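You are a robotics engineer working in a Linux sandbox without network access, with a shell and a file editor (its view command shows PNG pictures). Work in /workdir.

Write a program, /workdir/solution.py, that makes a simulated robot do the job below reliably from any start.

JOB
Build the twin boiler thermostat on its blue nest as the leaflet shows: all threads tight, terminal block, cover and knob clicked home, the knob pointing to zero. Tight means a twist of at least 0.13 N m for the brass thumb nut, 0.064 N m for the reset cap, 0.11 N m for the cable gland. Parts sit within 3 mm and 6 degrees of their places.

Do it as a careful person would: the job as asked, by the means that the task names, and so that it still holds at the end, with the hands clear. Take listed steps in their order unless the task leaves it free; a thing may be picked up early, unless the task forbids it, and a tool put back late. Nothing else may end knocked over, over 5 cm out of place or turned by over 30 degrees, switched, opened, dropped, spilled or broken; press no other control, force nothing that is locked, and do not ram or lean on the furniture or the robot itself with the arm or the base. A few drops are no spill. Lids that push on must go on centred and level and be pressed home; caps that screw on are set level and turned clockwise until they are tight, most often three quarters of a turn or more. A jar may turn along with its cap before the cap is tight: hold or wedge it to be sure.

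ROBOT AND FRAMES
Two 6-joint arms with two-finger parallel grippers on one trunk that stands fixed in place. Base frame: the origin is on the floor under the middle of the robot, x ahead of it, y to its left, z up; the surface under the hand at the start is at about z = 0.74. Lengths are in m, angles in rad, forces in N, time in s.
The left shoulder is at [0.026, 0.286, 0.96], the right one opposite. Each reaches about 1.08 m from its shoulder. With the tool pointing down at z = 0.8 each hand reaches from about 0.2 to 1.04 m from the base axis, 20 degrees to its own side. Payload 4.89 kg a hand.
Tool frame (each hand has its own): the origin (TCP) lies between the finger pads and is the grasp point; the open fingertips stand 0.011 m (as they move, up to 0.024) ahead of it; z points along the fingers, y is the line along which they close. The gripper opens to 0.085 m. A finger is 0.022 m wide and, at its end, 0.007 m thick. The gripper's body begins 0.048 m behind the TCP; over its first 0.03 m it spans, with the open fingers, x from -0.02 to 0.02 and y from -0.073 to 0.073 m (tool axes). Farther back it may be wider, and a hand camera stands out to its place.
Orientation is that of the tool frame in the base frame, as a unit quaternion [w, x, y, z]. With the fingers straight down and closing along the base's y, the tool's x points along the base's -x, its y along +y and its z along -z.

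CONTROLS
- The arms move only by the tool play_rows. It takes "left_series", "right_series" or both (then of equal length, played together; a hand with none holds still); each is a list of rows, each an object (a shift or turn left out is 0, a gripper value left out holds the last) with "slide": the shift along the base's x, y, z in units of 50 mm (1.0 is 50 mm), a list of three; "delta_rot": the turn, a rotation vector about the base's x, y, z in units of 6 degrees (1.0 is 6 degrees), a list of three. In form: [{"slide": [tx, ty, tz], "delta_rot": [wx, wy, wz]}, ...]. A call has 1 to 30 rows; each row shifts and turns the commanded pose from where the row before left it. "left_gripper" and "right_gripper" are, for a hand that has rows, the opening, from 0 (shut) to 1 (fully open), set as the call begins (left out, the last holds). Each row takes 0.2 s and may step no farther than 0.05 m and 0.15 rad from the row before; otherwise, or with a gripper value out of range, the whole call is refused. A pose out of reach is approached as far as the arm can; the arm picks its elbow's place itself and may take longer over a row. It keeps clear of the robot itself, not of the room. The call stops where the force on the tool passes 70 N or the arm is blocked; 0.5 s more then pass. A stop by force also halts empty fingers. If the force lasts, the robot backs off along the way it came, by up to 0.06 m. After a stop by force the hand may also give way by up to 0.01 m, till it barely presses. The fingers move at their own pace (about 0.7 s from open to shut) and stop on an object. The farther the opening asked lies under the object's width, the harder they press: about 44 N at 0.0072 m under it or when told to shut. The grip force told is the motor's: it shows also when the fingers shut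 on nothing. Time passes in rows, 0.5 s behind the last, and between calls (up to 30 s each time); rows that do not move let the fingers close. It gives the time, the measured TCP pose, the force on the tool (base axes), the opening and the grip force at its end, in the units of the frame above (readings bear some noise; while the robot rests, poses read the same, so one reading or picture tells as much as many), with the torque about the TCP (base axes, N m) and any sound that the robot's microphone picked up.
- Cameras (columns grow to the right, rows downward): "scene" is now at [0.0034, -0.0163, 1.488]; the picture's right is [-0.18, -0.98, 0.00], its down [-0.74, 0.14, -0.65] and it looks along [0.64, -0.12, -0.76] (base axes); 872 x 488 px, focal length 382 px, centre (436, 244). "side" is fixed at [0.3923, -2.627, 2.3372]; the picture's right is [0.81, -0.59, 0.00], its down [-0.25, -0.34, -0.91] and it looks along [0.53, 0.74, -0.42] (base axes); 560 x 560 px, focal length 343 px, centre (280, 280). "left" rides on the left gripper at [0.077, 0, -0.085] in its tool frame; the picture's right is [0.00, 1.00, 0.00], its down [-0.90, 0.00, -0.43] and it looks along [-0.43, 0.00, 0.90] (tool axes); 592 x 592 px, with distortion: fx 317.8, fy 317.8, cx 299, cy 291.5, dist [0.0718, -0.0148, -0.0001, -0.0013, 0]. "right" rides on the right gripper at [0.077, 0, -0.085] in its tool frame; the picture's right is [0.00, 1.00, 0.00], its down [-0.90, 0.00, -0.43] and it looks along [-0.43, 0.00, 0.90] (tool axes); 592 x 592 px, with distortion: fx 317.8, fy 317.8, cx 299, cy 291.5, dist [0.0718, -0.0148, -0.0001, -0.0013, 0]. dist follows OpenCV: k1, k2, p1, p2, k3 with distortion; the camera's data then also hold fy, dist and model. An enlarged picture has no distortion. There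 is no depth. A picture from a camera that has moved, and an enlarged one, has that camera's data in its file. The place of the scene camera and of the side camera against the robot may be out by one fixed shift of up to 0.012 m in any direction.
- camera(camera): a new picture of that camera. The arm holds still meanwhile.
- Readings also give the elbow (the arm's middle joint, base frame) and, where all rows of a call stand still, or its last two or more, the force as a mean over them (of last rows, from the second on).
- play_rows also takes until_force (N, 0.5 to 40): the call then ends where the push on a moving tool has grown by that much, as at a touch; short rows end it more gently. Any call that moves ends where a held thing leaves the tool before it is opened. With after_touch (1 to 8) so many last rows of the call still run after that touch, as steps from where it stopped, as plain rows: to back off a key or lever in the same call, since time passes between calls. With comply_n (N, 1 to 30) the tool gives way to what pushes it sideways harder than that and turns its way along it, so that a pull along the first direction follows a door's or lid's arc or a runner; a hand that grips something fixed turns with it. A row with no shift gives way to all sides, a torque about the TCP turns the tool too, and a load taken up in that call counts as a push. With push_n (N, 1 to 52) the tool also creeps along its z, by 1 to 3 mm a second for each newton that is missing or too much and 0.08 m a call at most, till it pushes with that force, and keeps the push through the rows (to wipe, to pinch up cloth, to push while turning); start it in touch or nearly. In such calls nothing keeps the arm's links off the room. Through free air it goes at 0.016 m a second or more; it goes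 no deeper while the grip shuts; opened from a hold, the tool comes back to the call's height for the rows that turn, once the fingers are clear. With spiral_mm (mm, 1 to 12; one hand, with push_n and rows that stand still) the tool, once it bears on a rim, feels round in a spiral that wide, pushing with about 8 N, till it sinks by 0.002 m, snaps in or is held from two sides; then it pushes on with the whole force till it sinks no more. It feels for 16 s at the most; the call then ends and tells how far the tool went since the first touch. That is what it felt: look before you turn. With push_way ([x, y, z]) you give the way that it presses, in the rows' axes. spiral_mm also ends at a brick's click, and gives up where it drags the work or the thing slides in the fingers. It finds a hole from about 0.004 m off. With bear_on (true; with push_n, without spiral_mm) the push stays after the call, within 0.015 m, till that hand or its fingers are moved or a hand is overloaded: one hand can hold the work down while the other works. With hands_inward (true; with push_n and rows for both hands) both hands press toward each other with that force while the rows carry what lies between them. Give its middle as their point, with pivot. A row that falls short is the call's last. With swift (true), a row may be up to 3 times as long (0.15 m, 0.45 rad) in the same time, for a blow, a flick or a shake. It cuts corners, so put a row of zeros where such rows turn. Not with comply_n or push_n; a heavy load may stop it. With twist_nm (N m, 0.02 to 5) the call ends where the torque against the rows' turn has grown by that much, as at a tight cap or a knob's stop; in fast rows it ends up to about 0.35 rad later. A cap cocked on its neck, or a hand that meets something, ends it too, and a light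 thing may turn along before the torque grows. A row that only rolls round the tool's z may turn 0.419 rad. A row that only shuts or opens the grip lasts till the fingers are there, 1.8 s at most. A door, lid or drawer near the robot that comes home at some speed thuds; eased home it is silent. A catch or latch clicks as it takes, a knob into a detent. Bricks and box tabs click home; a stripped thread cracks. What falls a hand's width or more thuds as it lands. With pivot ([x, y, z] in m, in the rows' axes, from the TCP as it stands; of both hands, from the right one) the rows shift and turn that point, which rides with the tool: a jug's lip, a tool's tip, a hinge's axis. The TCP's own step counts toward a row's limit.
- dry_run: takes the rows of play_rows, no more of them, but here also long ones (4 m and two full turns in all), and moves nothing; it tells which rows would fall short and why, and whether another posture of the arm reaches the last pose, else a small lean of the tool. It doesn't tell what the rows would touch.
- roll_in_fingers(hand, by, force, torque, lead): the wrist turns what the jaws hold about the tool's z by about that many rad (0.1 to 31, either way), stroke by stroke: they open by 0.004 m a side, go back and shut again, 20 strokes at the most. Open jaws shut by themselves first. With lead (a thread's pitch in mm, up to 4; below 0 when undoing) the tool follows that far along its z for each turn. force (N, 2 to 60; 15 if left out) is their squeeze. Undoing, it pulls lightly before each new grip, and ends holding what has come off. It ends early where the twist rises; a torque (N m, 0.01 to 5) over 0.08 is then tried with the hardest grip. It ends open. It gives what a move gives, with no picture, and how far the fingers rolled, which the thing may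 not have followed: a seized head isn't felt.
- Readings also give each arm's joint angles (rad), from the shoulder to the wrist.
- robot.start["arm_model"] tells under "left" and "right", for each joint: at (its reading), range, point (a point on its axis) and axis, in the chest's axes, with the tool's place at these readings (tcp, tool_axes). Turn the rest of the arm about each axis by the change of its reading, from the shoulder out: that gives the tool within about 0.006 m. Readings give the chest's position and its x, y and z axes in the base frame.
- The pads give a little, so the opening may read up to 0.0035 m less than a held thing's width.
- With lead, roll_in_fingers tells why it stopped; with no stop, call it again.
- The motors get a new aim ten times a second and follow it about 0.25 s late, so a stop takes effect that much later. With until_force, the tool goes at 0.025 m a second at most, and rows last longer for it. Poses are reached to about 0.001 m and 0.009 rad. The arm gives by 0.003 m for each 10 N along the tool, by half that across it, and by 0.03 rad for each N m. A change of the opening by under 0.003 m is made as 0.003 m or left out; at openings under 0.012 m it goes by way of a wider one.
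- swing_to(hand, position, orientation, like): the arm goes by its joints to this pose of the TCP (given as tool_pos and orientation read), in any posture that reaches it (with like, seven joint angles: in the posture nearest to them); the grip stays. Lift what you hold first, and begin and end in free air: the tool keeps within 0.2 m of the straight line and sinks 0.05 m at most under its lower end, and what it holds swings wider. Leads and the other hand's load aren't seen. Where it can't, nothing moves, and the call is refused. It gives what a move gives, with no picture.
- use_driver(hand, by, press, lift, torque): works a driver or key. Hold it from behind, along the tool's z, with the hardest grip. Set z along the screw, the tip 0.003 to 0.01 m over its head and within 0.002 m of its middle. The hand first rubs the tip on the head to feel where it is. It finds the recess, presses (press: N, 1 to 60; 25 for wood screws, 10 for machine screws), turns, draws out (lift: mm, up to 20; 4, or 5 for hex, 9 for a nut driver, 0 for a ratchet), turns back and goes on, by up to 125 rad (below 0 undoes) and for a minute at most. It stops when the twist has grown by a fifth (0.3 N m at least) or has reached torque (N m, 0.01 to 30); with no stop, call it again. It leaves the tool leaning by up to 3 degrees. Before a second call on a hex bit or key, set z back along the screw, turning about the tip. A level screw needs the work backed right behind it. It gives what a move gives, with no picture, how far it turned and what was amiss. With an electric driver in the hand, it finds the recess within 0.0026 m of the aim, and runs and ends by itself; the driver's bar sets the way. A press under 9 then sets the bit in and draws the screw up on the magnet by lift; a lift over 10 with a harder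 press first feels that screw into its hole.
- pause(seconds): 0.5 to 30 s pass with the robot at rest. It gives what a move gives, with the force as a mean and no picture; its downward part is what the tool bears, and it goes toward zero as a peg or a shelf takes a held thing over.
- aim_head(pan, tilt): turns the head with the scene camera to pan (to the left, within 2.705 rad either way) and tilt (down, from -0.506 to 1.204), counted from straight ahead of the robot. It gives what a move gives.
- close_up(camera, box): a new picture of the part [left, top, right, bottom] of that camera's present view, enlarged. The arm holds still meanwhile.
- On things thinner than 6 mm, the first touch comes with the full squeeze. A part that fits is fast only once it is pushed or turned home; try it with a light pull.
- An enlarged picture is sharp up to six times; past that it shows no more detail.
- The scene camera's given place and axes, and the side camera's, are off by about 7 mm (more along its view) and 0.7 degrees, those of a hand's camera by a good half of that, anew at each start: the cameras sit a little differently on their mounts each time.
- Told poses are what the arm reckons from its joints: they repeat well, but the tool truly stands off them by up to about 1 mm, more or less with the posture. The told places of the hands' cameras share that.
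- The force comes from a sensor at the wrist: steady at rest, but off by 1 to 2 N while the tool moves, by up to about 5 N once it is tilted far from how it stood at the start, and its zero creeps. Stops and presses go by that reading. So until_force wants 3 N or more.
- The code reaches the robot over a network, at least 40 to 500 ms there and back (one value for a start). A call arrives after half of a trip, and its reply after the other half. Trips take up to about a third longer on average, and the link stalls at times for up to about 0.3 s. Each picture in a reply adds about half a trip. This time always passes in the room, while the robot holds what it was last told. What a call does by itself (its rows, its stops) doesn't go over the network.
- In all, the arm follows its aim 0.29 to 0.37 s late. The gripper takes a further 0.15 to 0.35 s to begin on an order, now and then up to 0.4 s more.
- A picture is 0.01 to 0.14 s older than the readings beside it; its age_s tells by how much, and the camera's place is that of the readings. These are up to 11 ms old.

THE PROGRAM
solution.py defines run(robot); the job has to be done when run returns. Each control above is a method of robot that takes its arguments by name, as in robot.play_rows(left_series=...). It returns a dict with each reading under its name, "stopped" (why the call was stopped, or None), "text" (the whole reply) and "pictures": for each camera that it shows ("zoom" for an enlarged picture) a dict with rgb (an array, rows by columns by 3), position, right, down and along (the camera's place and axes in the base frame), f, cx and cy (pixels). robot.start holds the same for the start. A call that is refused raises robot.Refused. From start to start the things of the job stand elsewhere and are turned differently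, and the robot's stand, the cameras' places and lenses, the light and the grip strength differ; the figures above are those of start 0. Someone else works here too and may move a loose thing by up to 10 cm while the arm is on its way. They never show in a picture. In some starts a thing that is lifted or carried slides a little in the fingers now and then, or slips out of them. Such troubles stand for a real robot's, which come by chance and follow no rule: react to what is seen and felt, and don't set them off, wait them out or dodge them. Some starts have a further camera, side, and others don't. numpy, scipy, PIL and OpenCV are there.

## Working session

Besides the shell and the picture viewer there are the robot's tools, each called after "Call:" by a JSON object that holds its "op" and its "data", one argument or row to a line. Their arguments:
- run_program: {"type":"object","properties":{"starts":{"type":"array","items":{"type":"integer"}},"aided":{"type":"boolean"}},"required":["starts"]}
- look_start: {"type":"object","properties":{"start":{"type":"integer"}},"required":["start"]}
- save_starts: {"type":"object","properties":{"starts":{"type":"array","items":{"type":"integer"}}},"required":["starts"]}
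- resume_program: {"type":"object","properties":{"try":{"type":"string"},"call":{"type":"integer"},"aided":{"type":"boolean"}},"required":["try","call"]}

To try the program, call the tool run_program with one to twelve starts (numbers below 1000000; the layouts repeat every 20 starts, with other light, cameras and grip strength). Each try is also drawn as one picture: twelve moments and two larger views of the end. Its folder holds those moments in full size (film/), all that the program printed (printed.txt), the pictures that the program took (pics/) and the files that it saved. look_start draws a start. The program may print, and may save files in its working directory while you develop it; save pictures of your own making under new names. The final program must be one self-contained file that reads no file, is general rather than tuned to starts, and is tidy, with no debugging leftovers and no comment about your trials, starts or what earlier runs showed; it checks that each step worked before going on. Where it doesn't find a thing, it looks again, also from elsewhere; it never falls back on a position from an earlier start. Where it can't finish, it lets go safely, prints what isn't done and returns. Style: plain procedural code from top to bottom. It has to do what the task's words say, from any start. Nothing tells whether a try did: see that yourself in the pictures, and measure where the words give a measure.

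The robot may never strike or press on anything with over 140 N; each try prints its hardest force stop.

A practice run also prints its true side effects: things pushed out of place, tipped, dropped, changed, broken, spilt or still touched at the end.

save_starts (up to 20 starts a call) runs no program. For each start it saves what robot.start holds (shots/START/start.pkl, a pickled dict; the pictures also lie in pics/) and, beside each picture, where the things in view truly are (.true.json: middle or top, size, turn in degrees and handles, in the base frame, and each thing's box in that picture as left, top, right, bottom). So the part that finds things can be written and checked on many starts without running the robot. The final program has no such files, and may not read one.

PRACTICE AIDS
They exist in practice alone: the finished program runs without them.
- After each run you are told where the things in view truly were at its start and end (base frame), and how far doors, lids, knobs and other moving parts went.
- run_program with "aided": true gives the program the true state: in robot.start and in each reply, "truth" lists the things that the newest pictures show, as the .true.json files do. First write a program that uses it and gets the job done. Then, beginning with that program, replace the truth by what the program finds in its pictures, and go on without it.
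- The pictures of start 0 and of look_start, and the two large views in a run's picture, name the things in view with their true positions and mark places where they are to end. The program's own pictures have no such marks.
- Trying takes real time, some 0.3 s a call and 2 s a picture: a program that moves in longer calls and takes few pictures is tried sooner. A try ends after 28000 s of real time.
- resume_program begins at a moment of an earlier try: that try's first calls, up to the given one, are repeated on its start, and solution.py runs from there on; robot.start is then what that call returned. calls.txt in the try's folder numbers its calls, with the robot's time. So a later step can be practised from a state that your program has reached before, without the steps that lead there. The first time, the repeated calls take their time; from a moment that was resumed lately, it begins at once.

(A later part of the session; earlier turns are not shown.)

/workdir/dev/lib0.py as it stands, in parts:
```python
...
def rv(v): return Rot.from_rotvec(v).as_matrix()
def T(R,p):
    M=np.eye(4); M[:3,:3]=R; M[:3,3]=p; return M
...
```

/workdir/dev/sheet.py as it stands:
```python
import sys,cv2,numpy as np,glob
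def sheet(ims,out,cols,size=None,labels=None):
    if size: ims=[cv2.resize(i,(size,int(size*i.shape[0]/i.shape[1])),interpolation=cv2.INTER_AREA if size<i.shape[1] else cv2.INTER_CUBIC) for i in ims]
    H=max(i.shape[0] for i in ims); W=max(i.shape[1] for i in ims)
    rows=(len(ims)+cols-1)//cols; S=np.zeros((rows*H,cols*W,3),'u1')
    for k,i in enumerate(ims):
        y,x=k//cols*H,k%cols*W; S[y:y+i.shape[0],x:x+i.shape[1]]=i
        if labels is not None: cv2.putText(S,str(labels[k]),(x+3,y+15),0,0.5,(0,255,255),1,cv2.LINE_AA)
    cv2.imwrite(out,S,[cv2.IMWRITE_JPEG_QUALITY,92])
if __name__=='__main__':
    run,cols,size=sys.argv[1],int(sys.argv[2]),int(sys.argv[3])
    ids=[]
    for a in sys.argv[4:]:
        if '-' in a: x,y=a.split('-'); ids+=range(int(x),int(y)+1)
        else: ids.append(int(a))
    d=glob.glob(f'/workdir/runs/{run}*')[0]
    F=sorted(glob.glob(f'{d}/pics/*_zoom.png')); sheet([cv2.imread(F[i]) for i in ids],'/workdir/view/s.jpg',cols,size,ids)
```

```bash
cd /workdir; cat > dev/data.py <<'EOF'
import pickle,glob,cv2,numpy as np,sys
sys.path.insert(0,'/workdir/dev')
from lib0 import *
from sheet import sheet
def load(run):
    d=glob.glob(f'/workdir/runs/{run}*')[0]
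    P=pickle.load(open(d+'/pics.pkl','rb')); F=sorted(glob.glob(d+'/pics/*_zoom.png'))
    assert len(F)==len(P),(len(F),len(P))
    for i,(p,f) in enumerate(zip(P,F)): p['rgb']=cv2.imread(f)[...,::-1].copy(); p['i']=i; p['C']=T(np.array([p['right'],p['down'],p['along']]).T,p['position'])
    return P
EOF
mkdir -p keep; cp -r runs/004_start0 keep/
cat > dev/ba.py <<'EOF'
from data import *
from scipy.optimize import least_squares
P=load(sys.argv[1]); out={}
sift=cv2.SIFT_create(contrastThreshold=0.02)
for h in ('right','left'):
    V=[p for p in P if p['hand']==h]
    if not V: continue
    E=np.array([np.linalg.inv(p['tool'])@p['C'] for p in V]); print(h,'told mount',E[:,:3,3].mean(0),E[:,:3,3].std(0),Rot.from_matrix(E[:,:3,:3]).as_rotvec().std(0))
    for p in V:
        k,d=sift.detectAndCompute(cv2.cvtColor(p['rgb'],cv2.COLOR_RGB2GRAY),None)
        p['k']=np.array([[(x.pt[0]+.5-p['cx'])/p['f'],(x.pt[1]+.5-p['cy'])/p['f'],1] for x in k]).reshape(-1,3); p['d']=d
    M=[]
    for i,a in enumerate(V):
        for j,b in enumerate(V[:i]):
            if a['d'] is None or b['d'] is None or len(a['d'])<3 or len(b['d'])<3 or np.linalg.norm(a['position']-b['position'])<0.03: continue
            for m,n in cv2.BFMatcher().knnMatch(a['d'],b['d'],k=2):
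                if m.distance<0.7*n.distance: M.append((i,j,*a['k'][m.queryIdx],*b['k'][m.trainIdx]))
    M=np.array(M); C=np.array([p['C'] for p in V])
    def res(x,M,full=False):
        Cc=C@T(rv(x[3:6]),x[:3]); A,B=Cc[M[:,0].astype(int)],Cc[M[:,1].astype(int)]
        da=np.einsum('nij,nj->ni',A[:,:3,:3],M[:,2:5]); db=np.einsum('nij,nj->ni',B[:,:3,:3],M[:,5:8]); n=np.cross(da,db); nn=np.linalg.norm(n,axis=1); t=B[:,:3,3]-A[:,:3,3]
        if full:
            s=(np.cross(t,db)*n).sum(1)/nn**2; return A[:,:3,3]+da*s[:,None],nn
        return (t*n).sum(1)/nn*1000
    x=np.zeros(6); X,nn=res(x,M,True); M=M[(abs(res(x,M))<15)&(X[:,2]>0.72)&(X[:,2]<0.85)&(nn>0.2)]
    for sc in (3,1,0.3):
        s=least_squares(res,x,args=(M,),loss='cauchy',f_scale=sc,x_scale=1e-3); x=s.x
    r=res(x,M); cov=np.linalg.inv(s.jac.T@s.jac)*0.1
    print(len(M),'med',np.median(abs(r)),'x mm',np.round(x*1000,2),'sd',np.round(np.sqrt(np.diag(cov))*1000,2))
    X,_=res(x,M,True); print(np.histogram(X[abs(r)<.5,2],np.arange(.734,.76,.001))[0])
    out[h]=T(rv(x[3:6]),x[:3])
pickle.dump(out,open(f'/workdir/keep/cal{sys.argv[1]}.pkl','wb'))
EOF
python3 dev/ba.py 004
python3 - <<'EOF'
import sys; sys.path.insert(0,'/workdir/dev')
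from data import *
P=load('004')
import collections
D=collections.defaultdict(list)
for p in P: D[p['hand'][0]+p['tag']].append(p['i'])
print(dict(D))
L=[p for p in P if p['hand']=='right' and p['tag'] in('nest','cover','bridge','sensor')]; L.sort(key=lambda p:p['tag'])
sheet([p['rgb'][::-1,::-1,::-1] for p in L],'view/s.jpg',5,320,[p['i'] for p in L])
EOF
```

```text
right told mount [ 0.07689749 -0.00023466 -0.08409613] [0.00047248 0.0004072  0.00030147] [0.00166048 0.00135258 0.00094848]
3995 med 1.3467486827059787 x mm [ 4.11  1.65 -0.94  7.6  -7.17  0.43] sd [0.05 0.1  0.15 0.28 0.18 0.15]
[  2   4   5   3  15  25  12  35  95 122  42  93  94  75  40  46  72  21
  23  30  11   4   7  11   1   8]
left told mount [ 0.0769439  -0.00030526 -0.08487713] [0.00073589 0.00066948 0.00043609] [0.0015441  0.00146208 0.00095767]
2039 med 0.3807293162495715 x mm [-0.49  2.5   8.64  1.15  0.02  1.49] sd [0.08 0.1  0.15 0.26 0.26 0.07]
[ 0  1  0  2  0  4 28 16 20 24 15 16 10 16 17 34 60 23  8  8 10 16  7 22
 16  1]
{'rnest': [0, 33, 35, 68, 70], 'rwide': [1, 7, 14, 20, 27, 34, 36, 43, 50, 56, 63, 69, 71, 74, 80], 'rsensor': [2, 31, 38, 67], 'rcover': [3, 30, 39, 66], 'rterminal': [4, 29, 40, 65], 'rbezel': [5, 28, 41, 64, 72], 'rgland': [6, 26, 42, 62, 73], 'rsholder': [8, 25, 44, 61, 75], 'rspring': [9, 24, 45, 60, 76], 'rknob': [10, 23, 46, 59], 'rgholder': [11, 22, 47, 58, 77], 'rcap': [12, 21, 48, 57, 78], 'rbrest': [13, 19, 49, 55, 79], 'rnut': [15, 18, 51, 54, 81], 'rbridge': [16, 17, 52, 53, 82], 'rdeck': [32, 37], 'lrack': [83, 97, 101, 115], 'lwide': [84, 90, 92, 98, 100, 102, 108, 110, 116, 118, 120, 125], 'lblade': [85, 96, 103, 114], 'lpin': [86, 95, 104, 113, 121], 'lpholder': [87, 94, 105, 112, 122], 'ldeck': [88, 93, 106, 111, 123], 'lchassis': [89, 91, 107, 109, 124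], 'lnest': [99, 117, 119]}
```

View /workdir/view/s.jpg

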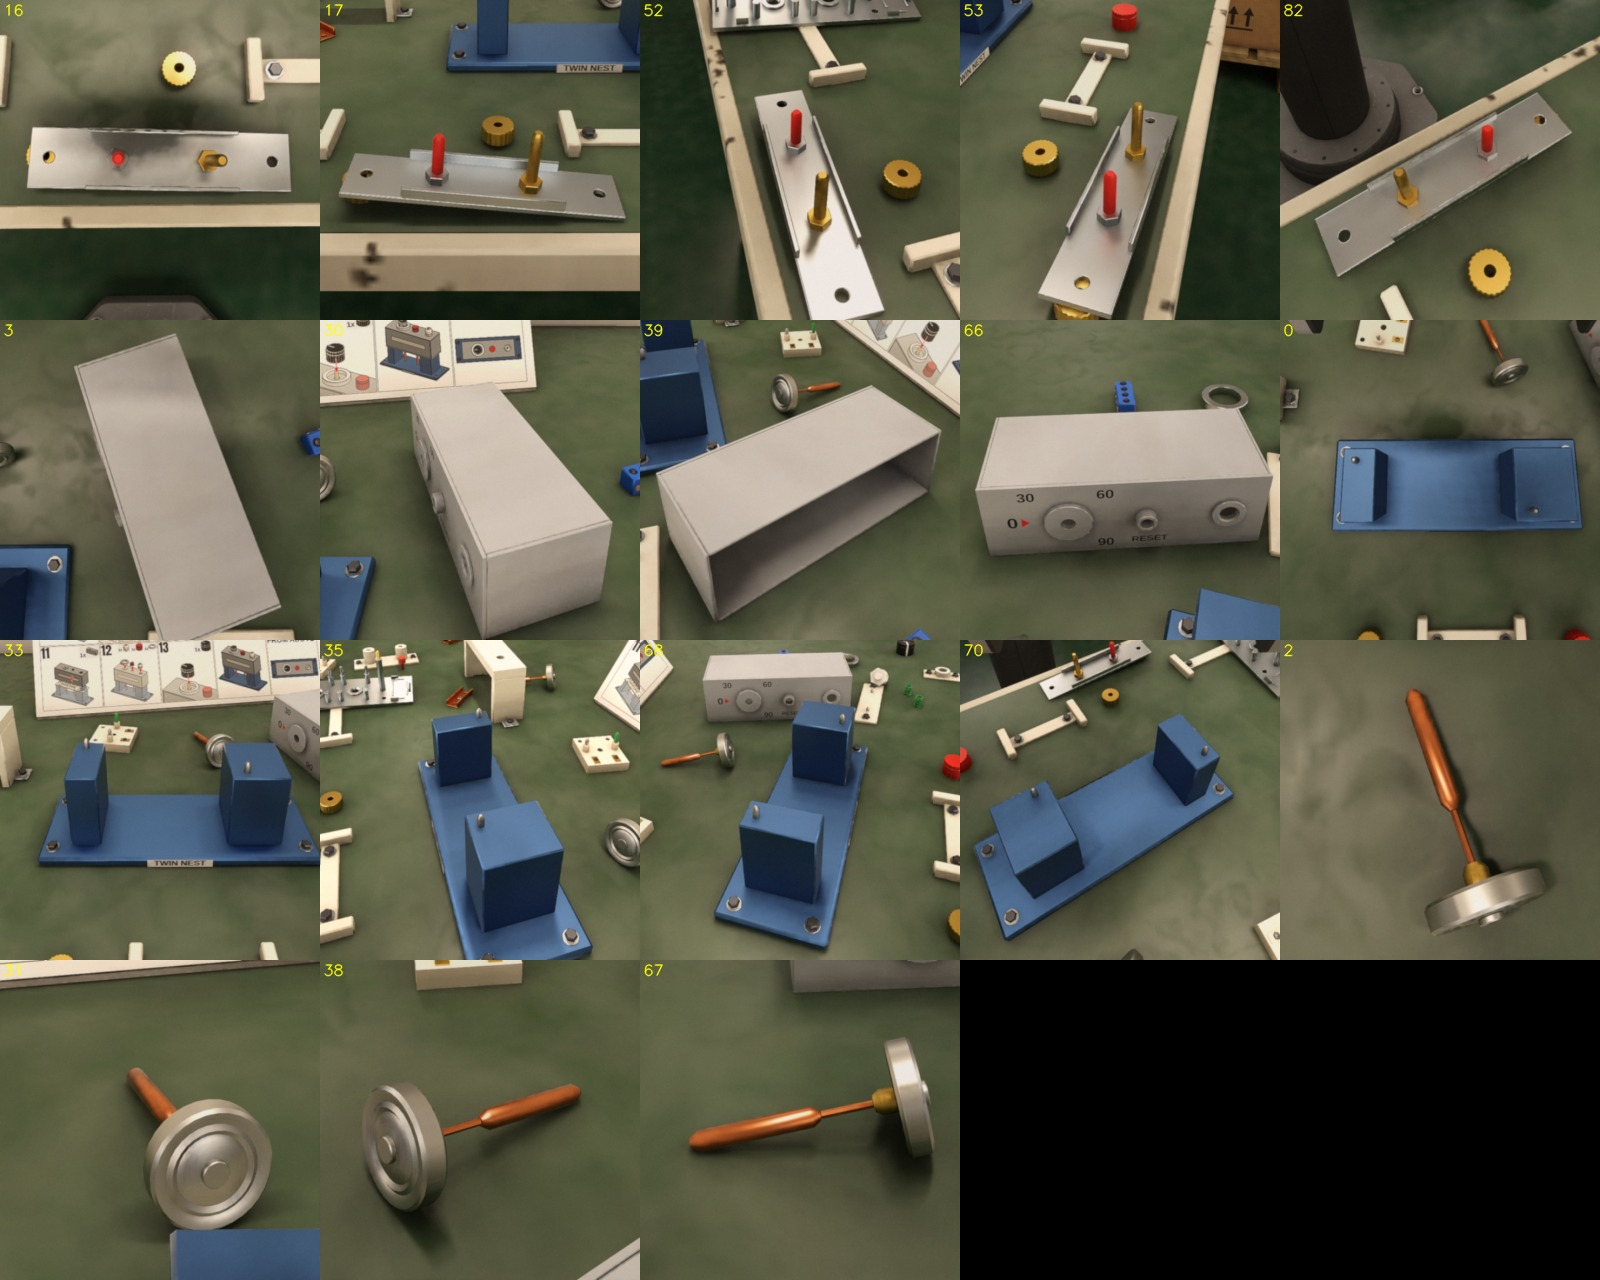

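```bash
cd /workdir; python3 - <<'EOF'
import sys; sys.path.insert(0,'/workdir/dev')
from data import *
np.set_printoptions(precision=2,suppress=True,linewidth=150)
P=load('004')
for p in P[:22]:
    E=np.linalg.inv(p['tool'])@p['C']
    print(p['i'],p['tag'],E[:3,3]*1000,Rot.from_matrix(E[:3,:3]).as_rotvec()*1000,p['age_s'],p['f'],p['cx'],p['cy'],p['position']*1000)
EOF
```

```text
0 nest [ 76.38  -0.8  -84.11] [-350.96 -350.3  1542.72] 0.02 648.5 294.1 454.5 [ 671.7  -87.9 1069.8]
1 wide [ 76.4   -1.   -84.21] [-351.35 -350.08 1543.03] 0.03 648.5 294.1 454.5 [ 671.7  -88.1 1069.9]
2 sensor [ 76.18  -0.41 -84.16] [-348.35 -351.38 1541.96] 0.038 1266.0 299.5 617.2 [ 800.5 -141.1  970.7]
3 cover [ 76.04  -0.6  -84.49] [-349.53 -349.14 1543.26] 0.03 714.2 293.8 472.4 [ 754.4 -276.8 1039.2]
4 terminal [ 76.23  -0.02 -83.92] [-349.18 -351.44 1542.36] 0.028 1908.6 293.8 781.8 [ 786.7 -402.4  947.9]
5 bezel [ 76.29  -0.32 -83.64] [-349.9  -351.48 1543.75] 0.013 1908.6 293.3 780.0 [ 692.6 -433.6  943.3]
6 gland [ 76.34  -0.8  -83.92] [-351.79 -350.57 1542.65] 0.044 1641.7 295.9 712.6 [ 635.1 -369.6  951.6]
7 wide [ 76.34  -0.9  -83.92] [-351.8  -350.41 1542.7 ] 0.041 648.0 295.4 455.2 [ 635.1 -369.7  951.6]
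8 sholder [ 76.26  -0.15 -84.55] [-350.64 -351.19 1543.87] 0.029 905.8 297.8 522.7 [ 637.3 -310.6  964.5]
9 spring [ 76.32  -0.45 -84.33] [-350.6  -351.03 1541.35] 0.027 1910.1 296.9 783.1 [ 586.4 -339.5  947.2]
10 knob [ 76.36  -0.85 -84.02] [-349.86 -350.57 1541.17] 0.035 1910.1 290.3 782.2 [ 602.2 -501.6  950.3]
11 gholder [ 76.53  -0.66 -84.3 ] [-350.25 -349.9  1543.5 ] 0.033 1434.2 295.2 662.8 [ 547.1 -419.7  944.6]
12 cap [ 76.36  -0.45 -84.6 ] [-350.9  -349.97 1543.03] 0.041 1908.6 299.4 769.8 [ 547.9 -198.1  949. ]
13 brest [ 76.38  -0.27 -84.19] [-349.24 -351.42 1542.38] 0.019 961.9 299.4 537.0 [ 550.9 -109.9  944.7]
14 wide [ 76.5   -0.27 -84.26] [-349.75 -351.41 1542.61] 0.039 647.8 297.9 455.2 [ 550.8 -109.9  944.8]
15 nut [ 76.37   0.03 -84.03] [-350.3  -351.93 1543.4 ] 0.027 1908.6 288.7 783.0 [544.9 -27.1 944.6]
16 bridge [ 76.14  -0.62 -84.47] [-348.99 -350.17 1542.76] 0.035 799.0 295.1 493.2 [495.  -18.  985.6]
17 bridge [ 77.    -0.18 -84.16] [-348.12 -351.08 1542.58] 0.034 910.9 299.7 526.5 [297.  -19.8 921.3]
18 nut [ 76.66  -0.6  -83.87] [-348.74 -350.32 1542.29] 0.032 1910.1 292.1 777.9 [364.7 -27.5 887.7]
19 brest [ 76.7   -0.4  -83.51] [-349.   -350.56 1542.42] 0.02 1105.5 296.3 574.1 [ 370.1 -109.7  887.6]
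20 wide [ 76.7   -0.3  -83.51] [-348.82 -350.73 1542.29] 0.04 649.0 295.7 455.2 [ 370.1 -109.6  887.6]
21 cap [ 76.44  -0.1  -83.82] [-348.17 -350.5  1541.91] 0.038 1910.1 298.7 779.2 [ 367.7 -197.2  891.1]
```

```bash
cd /workdir; cat > dev/ba.py <<'EOF'
from data import *
from scipy.optimize import least_squares
np.set_printoptions(precision=2,suppress=True,linewidth=170)
P=load(sys.argv[1]); out={}
sift=cv2.SIFT_create(contrastThreshold=0.02)
for h in ('right','left'):
    V=[p for p in P if p['hand']==h]
    if not V: continue
    for p in V:
        k,d=sift.detectAndCompute(cv2.cvtColor(p['rgb'],cv2.COLOR_RGB2GRAY),None)
        p['k']=np.array([[(x.pt[0]+.25-p['cx'])/p['f'],(x.pt[1]+.25-p['cy'])/p['f'],1] for x in k]).reshape(-1,3); p['d']=d; p['s']=np.array([x.size/p['f'] for x in k])
    M=[]
    for i,a in enumerate(V):
        for j,b in enumerate(V[:i]):
            if a['d'] is None or b['d'] is None or len(a['d'])<3 or len(b['d'])<3 or np.linalg.norm(a['position']-b['position'])<0.03: continue
            for m,n in cv2.BFMatcher().knnMatch(a['d'],b['d'],k=2):
                if m.distance<0.7*n.distance and m.distance<180: M.append((i,j,*a['k'][m.queryIdx],*b['k'][m.trainIdx],a['s'][m.queryIdx]))
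    M=np.array(M); C=np.array([p['C'] for p in V])
    def res(x,M,full=False):
        Cc=C@T(rv(x[3:6]),x[:3]); A,B=Cc[M[:,0].astype(int)],Cc[M[:,1].astype(int)]
        k=np.array([1,1,1+(x[6] if len(x)>6 else 0)])
        da=np.einsum('nij,nj->ni',A[:,:3,:3],M[:,2:5]*k); db=np.einsum('nij,nj->ni',B[:,:3,:3],M[:,5:8]*k); n=np.cross(da,db); nn=np.linalg.norm(n,axis=1); t=B[:,:3,3]-A[:,:3,3]
        if full:
            s=(np.cross(t,db)*n).sum(1)/nn**2; return A[:,:3,3]+da*s[:,None],nn
        return (t*n).sum(1)/nn*1000
    x=np.zeros(6); X,nn=res(x,M,True); M=M[(abs(res(x,M))<15)&(X[:,2]>0.72)&(X[:,2]<0.85)&(nn>0.2)&(M[:,8]<0.02)]
    for npar in (6,7):
        x=np.zeros(npar)
        for sc in (3,1,0.3):
            s=least_squares(res,x,args=(M,),loss='cauchy',f_scale=sc,x_scale=1e-3); x=s.x
        r=res(x,M); cov=np.linalg.inv(s.jac.T@s.jac)*0.1
        print(h,len(M),'pct',np.percentile(abs(r),[25,50,75]),'x mm',x*1000,'sd',np.sqrt(np.diag(cov))*1000)
    import collections
    for (i,j),n in collections.Counter(map(tuple,M[:,:2].astype(int).tolist())).most_common(14):
        k=(M[:,0]==i)&(M[:,1]==j); print(V[i]['i'],V[j]['i'],n,np.percentile(r[k],[10,25,50,75,90]))
    out[h]=x
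pickle.dump(out,open(f'/workdir/keep/cal{sys.argv[1]}.pkl','wb'))
EOF
python3 dev/ba.py 004
```

```text
right 2297 pct [0.43 1.95 6.61] x mm [ 3.96  1.54  0.33  8.61 -6.99  0.64] sd [0.08 0.15 0.23 0.39 0.29 0.18]
right 2297 pct [0.41 1.96 6.61] x mm [ 3.96  1.8  -3.39  9.17 -6.68  0.78 15.7 ] sd [0.08 0.15 0.52 0.39 0.3  0.18 1.99]
33 30 60 [-0.97 -0.6  -0.33 -0.15 -0.  ]
20 17 49 [-0.04  0.07  0.12  0.2   0.26]
34 30 49 [-0.53 -0.25 -0.1   0.1   0.18]
36 33 46 [-0.82 -0.31 -0.14  0.06  0.23]
58 24 46 [-12.78  -9.94  -7.32  -5.21  -3.96]
47 23 40 [-3.99 -2.21  0.27  2.66  6.49]
19 17 35 [-0.09 -0.06  0.05  0.21  0.28]
36 34 35 [-0.76 -0.28 -0.03  0.29  0.56]
79 20 25 [-13.39  -5.88   0.28   5.56   8.76]
75 74 24 [-3.19 -1.55 -0.36  1.83  5.47]
34 20 23 [-0.49  0.01  0.05  0.14  4.05]
47 22 22 [-0.16  2.48  6.87 10.57 11.31]
35 33 21 [-0.94 -0.57 -0.4  -0.28 -0.14]
39 33 20 [-2.01 -1.62 -1.19 -0.67 -0.32]
left 1287 pct [0.09 0.29 2.65] x mm [-0.57  2.58  8.46  0.78  0.77  1.49] sd [0.11 0.13 0.19 0.3  0.37 0.07]
left 1287 pct [0.09 0.29 2.64] x mm [-0.56  2.57  8.75  0.81  0.76  1.49 -1.04] sd [0.11 0.13 0.48 0.3  0.36 0.07 1.54]
100 98 167 [-0.32 -0.12 -0.    0.1   0.24]
99 98 151 [-0.38 -0.17 -0.07  0.02  0.19]
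100 92 92 [-0.27 -0.04  0.06  0.27  6.06]
99 92 83 [-0.28 -0.1   0.02  0.19  0.6 ]
99 97 63 [-0.08 -0.03  0.06  0.18  0.3 ]
100 97 43 [-0.09  0.02  0.12  0.2   0.4 ]
99 91 17 [-0.74 -0.02  0.05  0.11  6.45]
116 98 16 [-0.74 -0.4   0.01  0.28  1.01]
116 97 14 [-0.99 -0.69  0.16  0.45  0.54]
98 92 11 [-0.94 -0.71 -0.19 -0.09 -0.05]
115 97 11 [-8.42 -7.14 -0.21  0.12  0.66]
118 100 10 [-0.05 -0.04  0.21  0.49  0.89]
97 92 9 [-1.12 -0.68  4.52  7.75 10.09]
110 90 9 [-0.08 -0.04  0.23  1.19  4.73]
```

```bash
cd /workdir; python3 - <<'EOF'
import sys; sys.path.insert(0,'/workdir/dev')
from data import *
P=load('004')
ids=[89,91,107,109, 88,93,106,111, 85,96,86,95, 4,29,40,65]
sheet([P[i]['rgb'][::-1,::-1,::-1] for i in ids],'view/s.jpg',4,400,ids)
ids=[5,28,6,26,42, 9,24,10,23,46, 12,21,15,18,22, 11,83,97,94,25]
sheet([P[i]['rgb'][::-1,::-1,::-1] for i in ids],'view/s2.jpg',5,320,ids)
EOF
```

```text
(no output)
```

View /workdir/view/s.jpg

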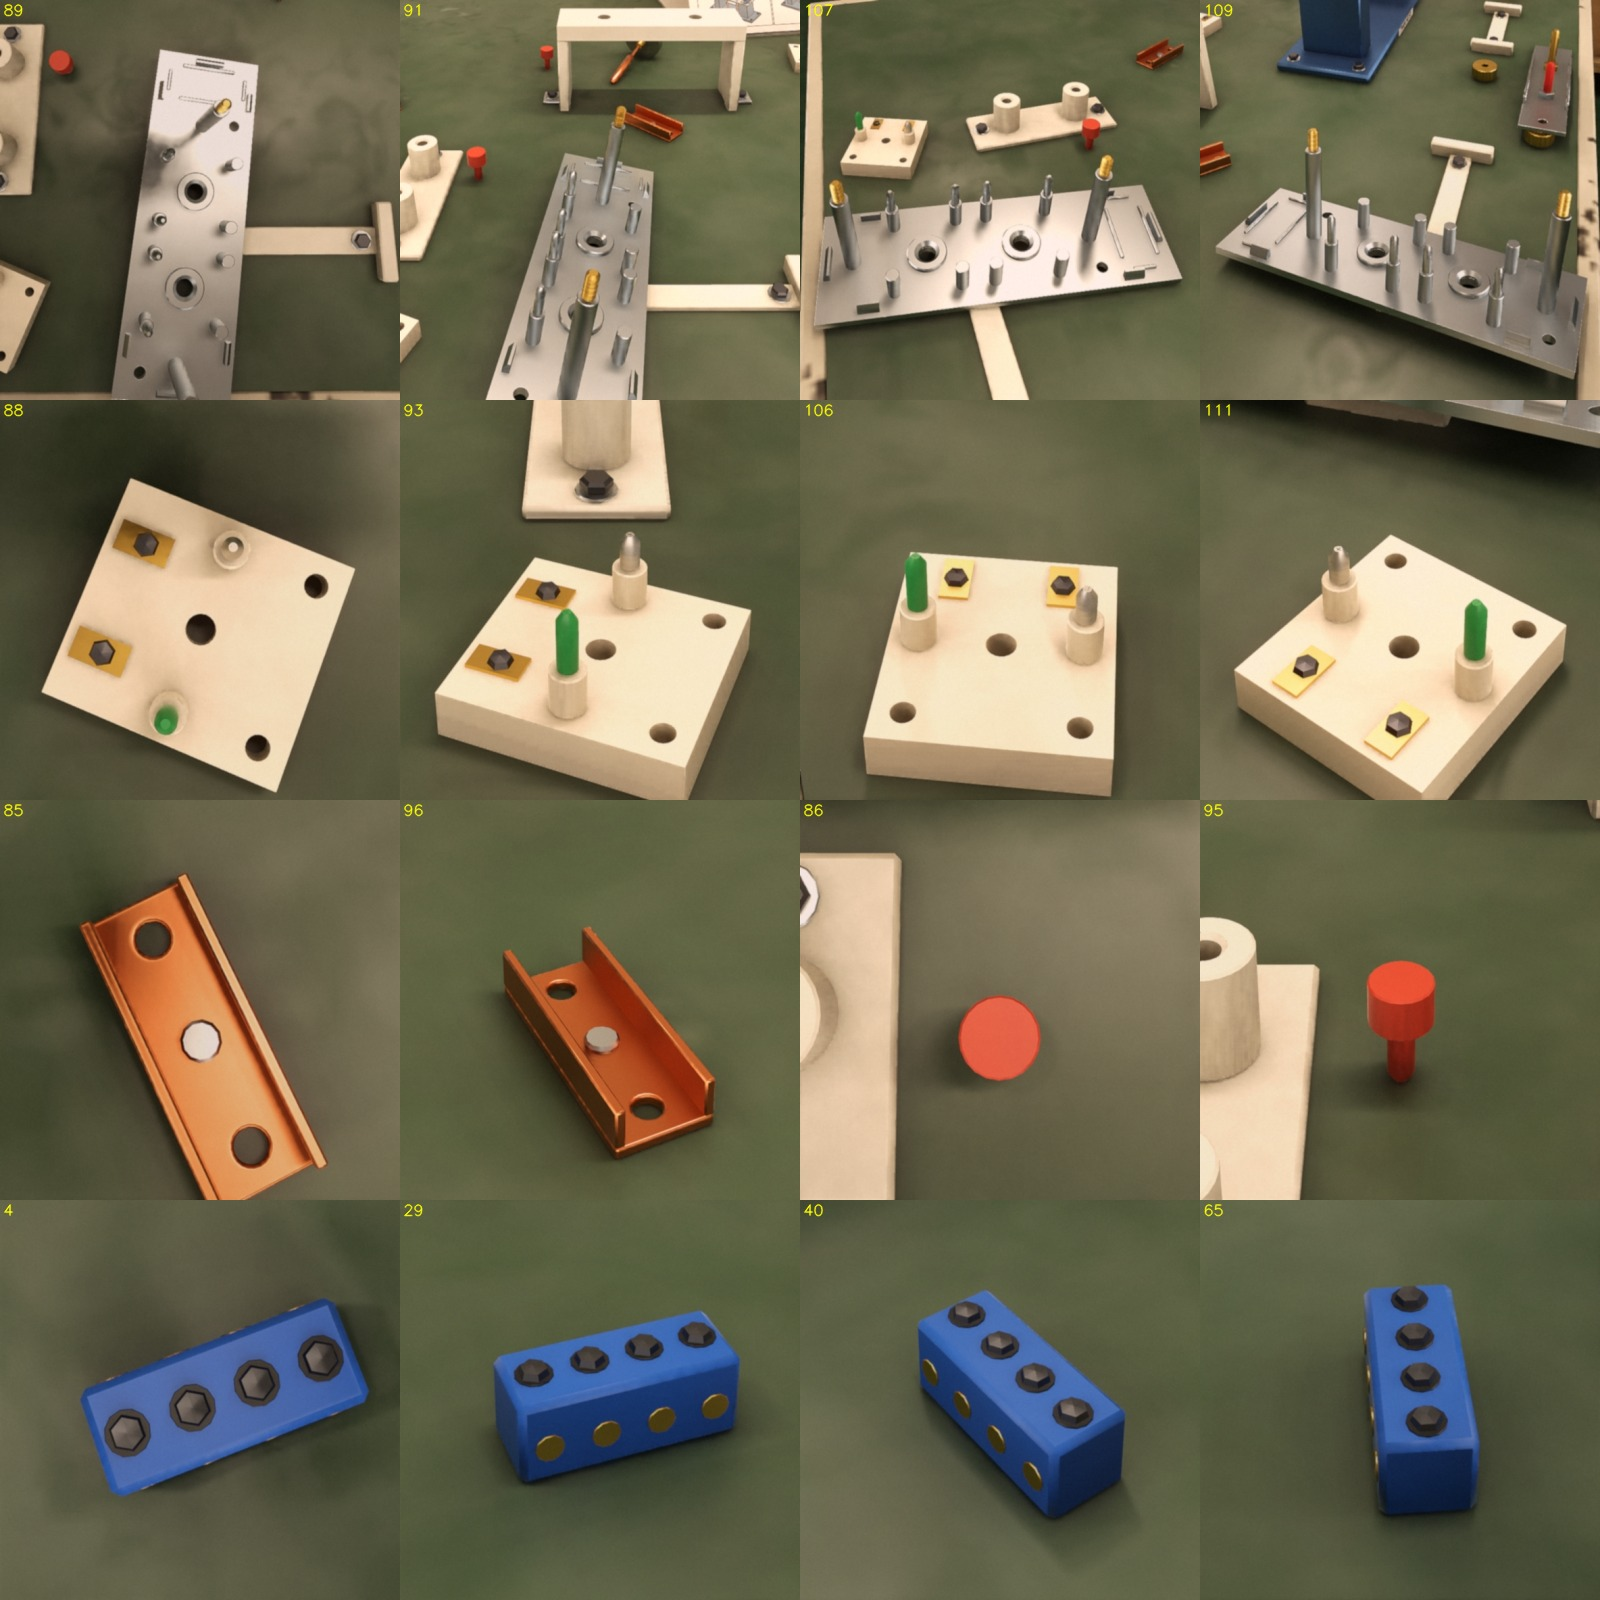

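View /workdir/view/s2.jpg

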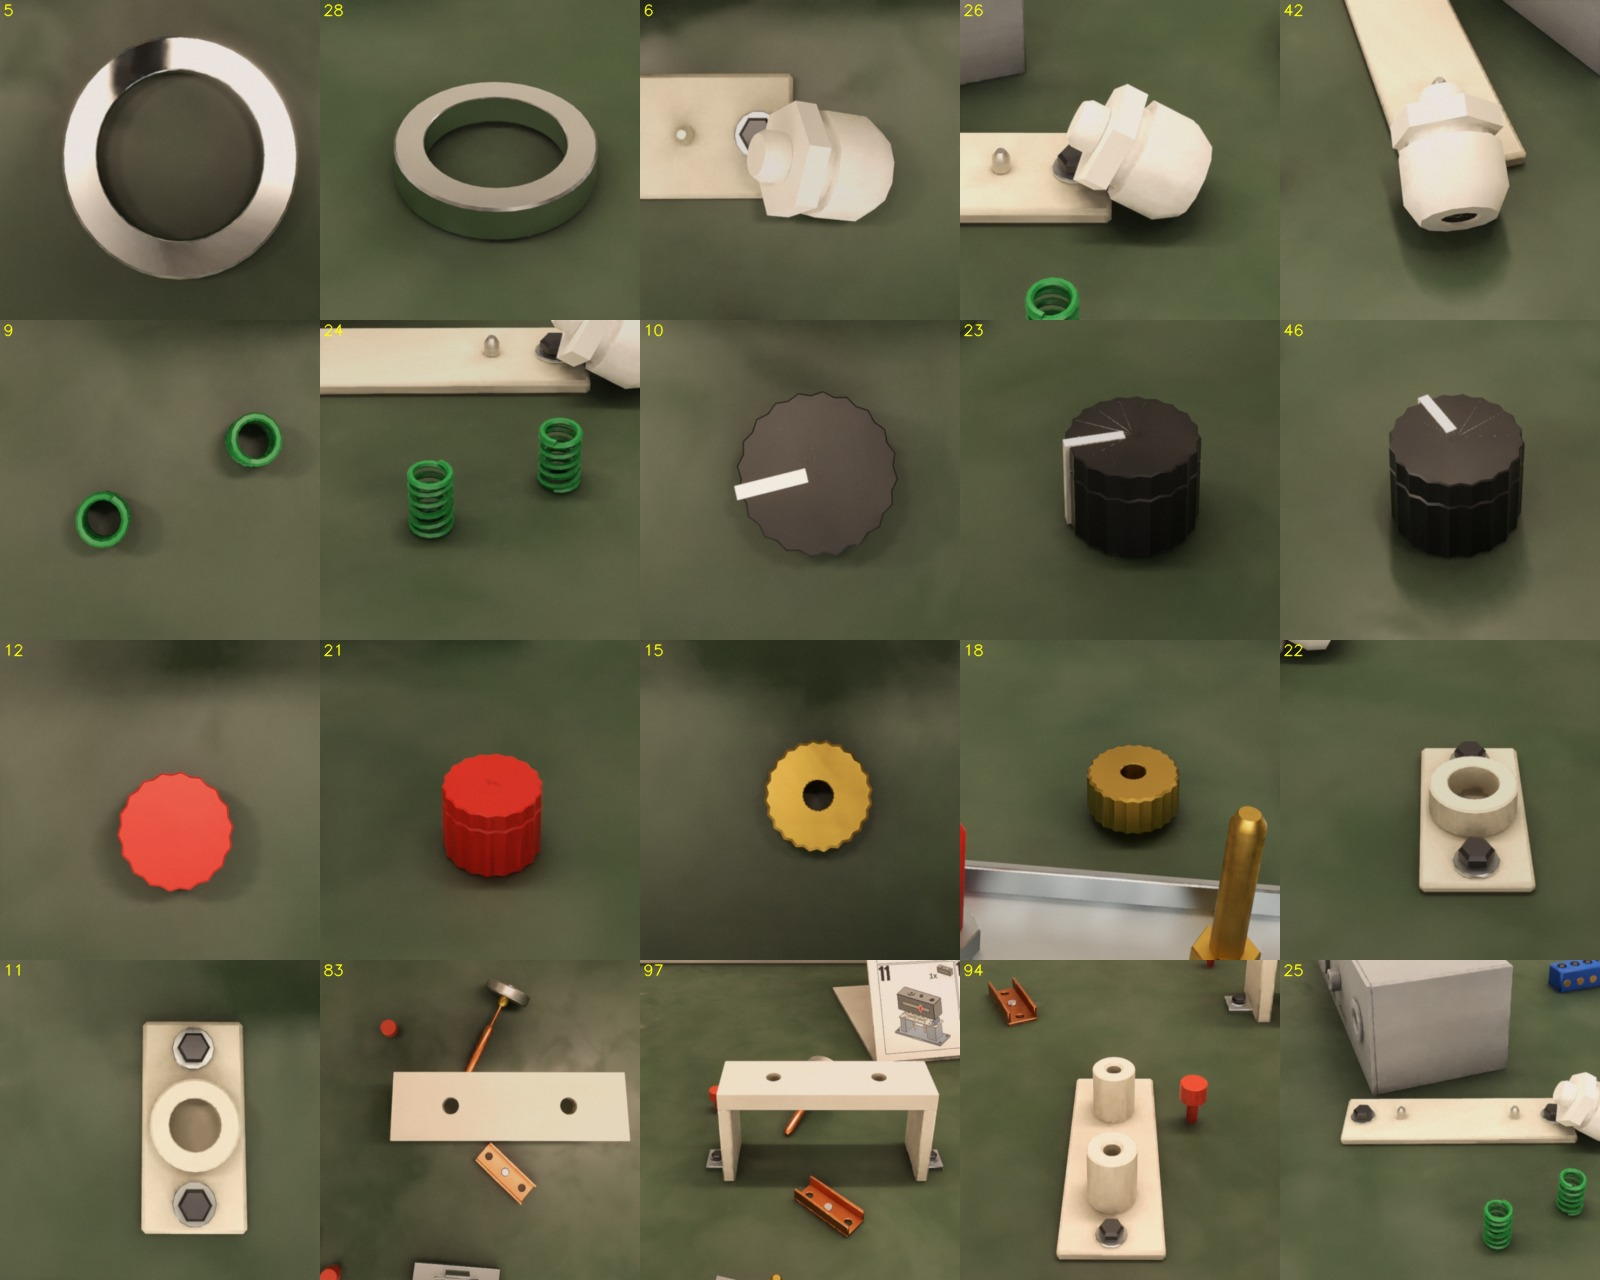

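```bash
cd /workdir
cat > dev/ortho.py <<'EOF'
from data import *
CAL={'right':np.array([3.96,1.54,0.33,8.61,-6.99,0.64])/1000,'left':np.array([-0.57,2.58,8.46,0.78,0.77,1.49])/1000}
try: CAL.update(pickle.load(open('/workdir/keep/cal_model.pkl','rb')))
except Exception: pass
def cam(p):
    if 'Ct' in p: return p['Ct']
    x=CAL[p['hand']]; return p['C']@T(rv(x[3:6]),x[:3])
def yawT(x,y,z,deg): return T(rv([0,0,np.radians(deg)]),[x,y,z])
def ortho(p,pose,plane,level,ur,vr,k,grid=10):
    """plane 'z': u=x,v=y ; 'y': u=x,v=z ; 'x': u=y,v=z ; mm; k px per mm"""
    us=np.arange(ur[0],ur[1],1/k)+.5/k; vs=np.arange(vr[1],vr[0],-1/k)-.5/k; U,V=np.meshgrid(us,vs); L=np.full_like(U,level)
    X=np.stack({'z':[U,V,L],'y':[U,L,V],'x':[L,U,V]}[plane],-1)/1000
    M=np.linalg.inv(cam(p))@pose; q=X@M[:3,:3].T+M[:3,3]
    im=cv2.remap(p['rgb'],(p['cx']-.5+p['f']*q[...,0]/q[...,2]).astype('f4'),(p['cy']-.5+p['f']*q[...,1]/q[...,2]).astype('f4'),cv2.INTER_CUBIC)[...,::-1].copy()
    ov=im.copy()
    for u in range(int(np.ceil(ur[0]/grid))*grid,int(ur[1])+1,grid):
        x=int(round((u-ur[0])*k)); cv2.line(ov,(x,0),(x,im.shape[0]),(255,255,0),1); cv2.putText(im,str(u),(x+2,im.shape[0]-4),0,0.36,(0,255,255),1,cv2.LINE_AA)
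    for v in range(int(np.ceil(vr[0]/grid))*grid,int(vr[1])+1,grid):
        y=int(round((vr[1]-v)*k)); cv2.line(ov,(0,y),(im.shape[1],y),(255,255,0),1); cv2.putText(im,str(v),(2,y-2),0,0.36,(0,255,255),1,cv2.LINE_AA)
    return cv2.addWeighted(im,.72,ov,.28,0)
def stack(rows,out='/workdir/view/s.jpg'):
    R=[]
    for r in rows:
        H=max(i.shape[0] for i in r); R.append(np.hstack([np.pad(i,((0,H-i.shape[0]),(0,4),(0,0))) for i in r]))
    W=max(r.shape[1] for r in R); cv2.imwrite(out,np.vstack([np.pad(r,((0,4),(0,W-r.shape[1]),(0,0))) for r in R]),[cv2.IMWRITE_JPEG_QUALITY,92])
EOF
cd dev; python3 - <<'EOF'
from ortho import *
P=load('004')
N=yawT(0.672,-0.088,0.74,-90)
stack([[ortho(P[0],N,'z',8,(-125,125),(-55,55),3),ortho(P[0],N,'z',72,(-125,125),(-55,55),3)],[ortho(P[33],N,'y',-25,(-125,125),(-15,95),3),ortho(P[70],N,'z',72,(-125,125),(-55,55),3)],
 [ortho(P[83],N,'z',82,(-340,-140),(10,110),3),ortho(P[97],N,'y',43,(-340,-140),(-10,100),3)]])
EOF
```

```text
(no output)
```

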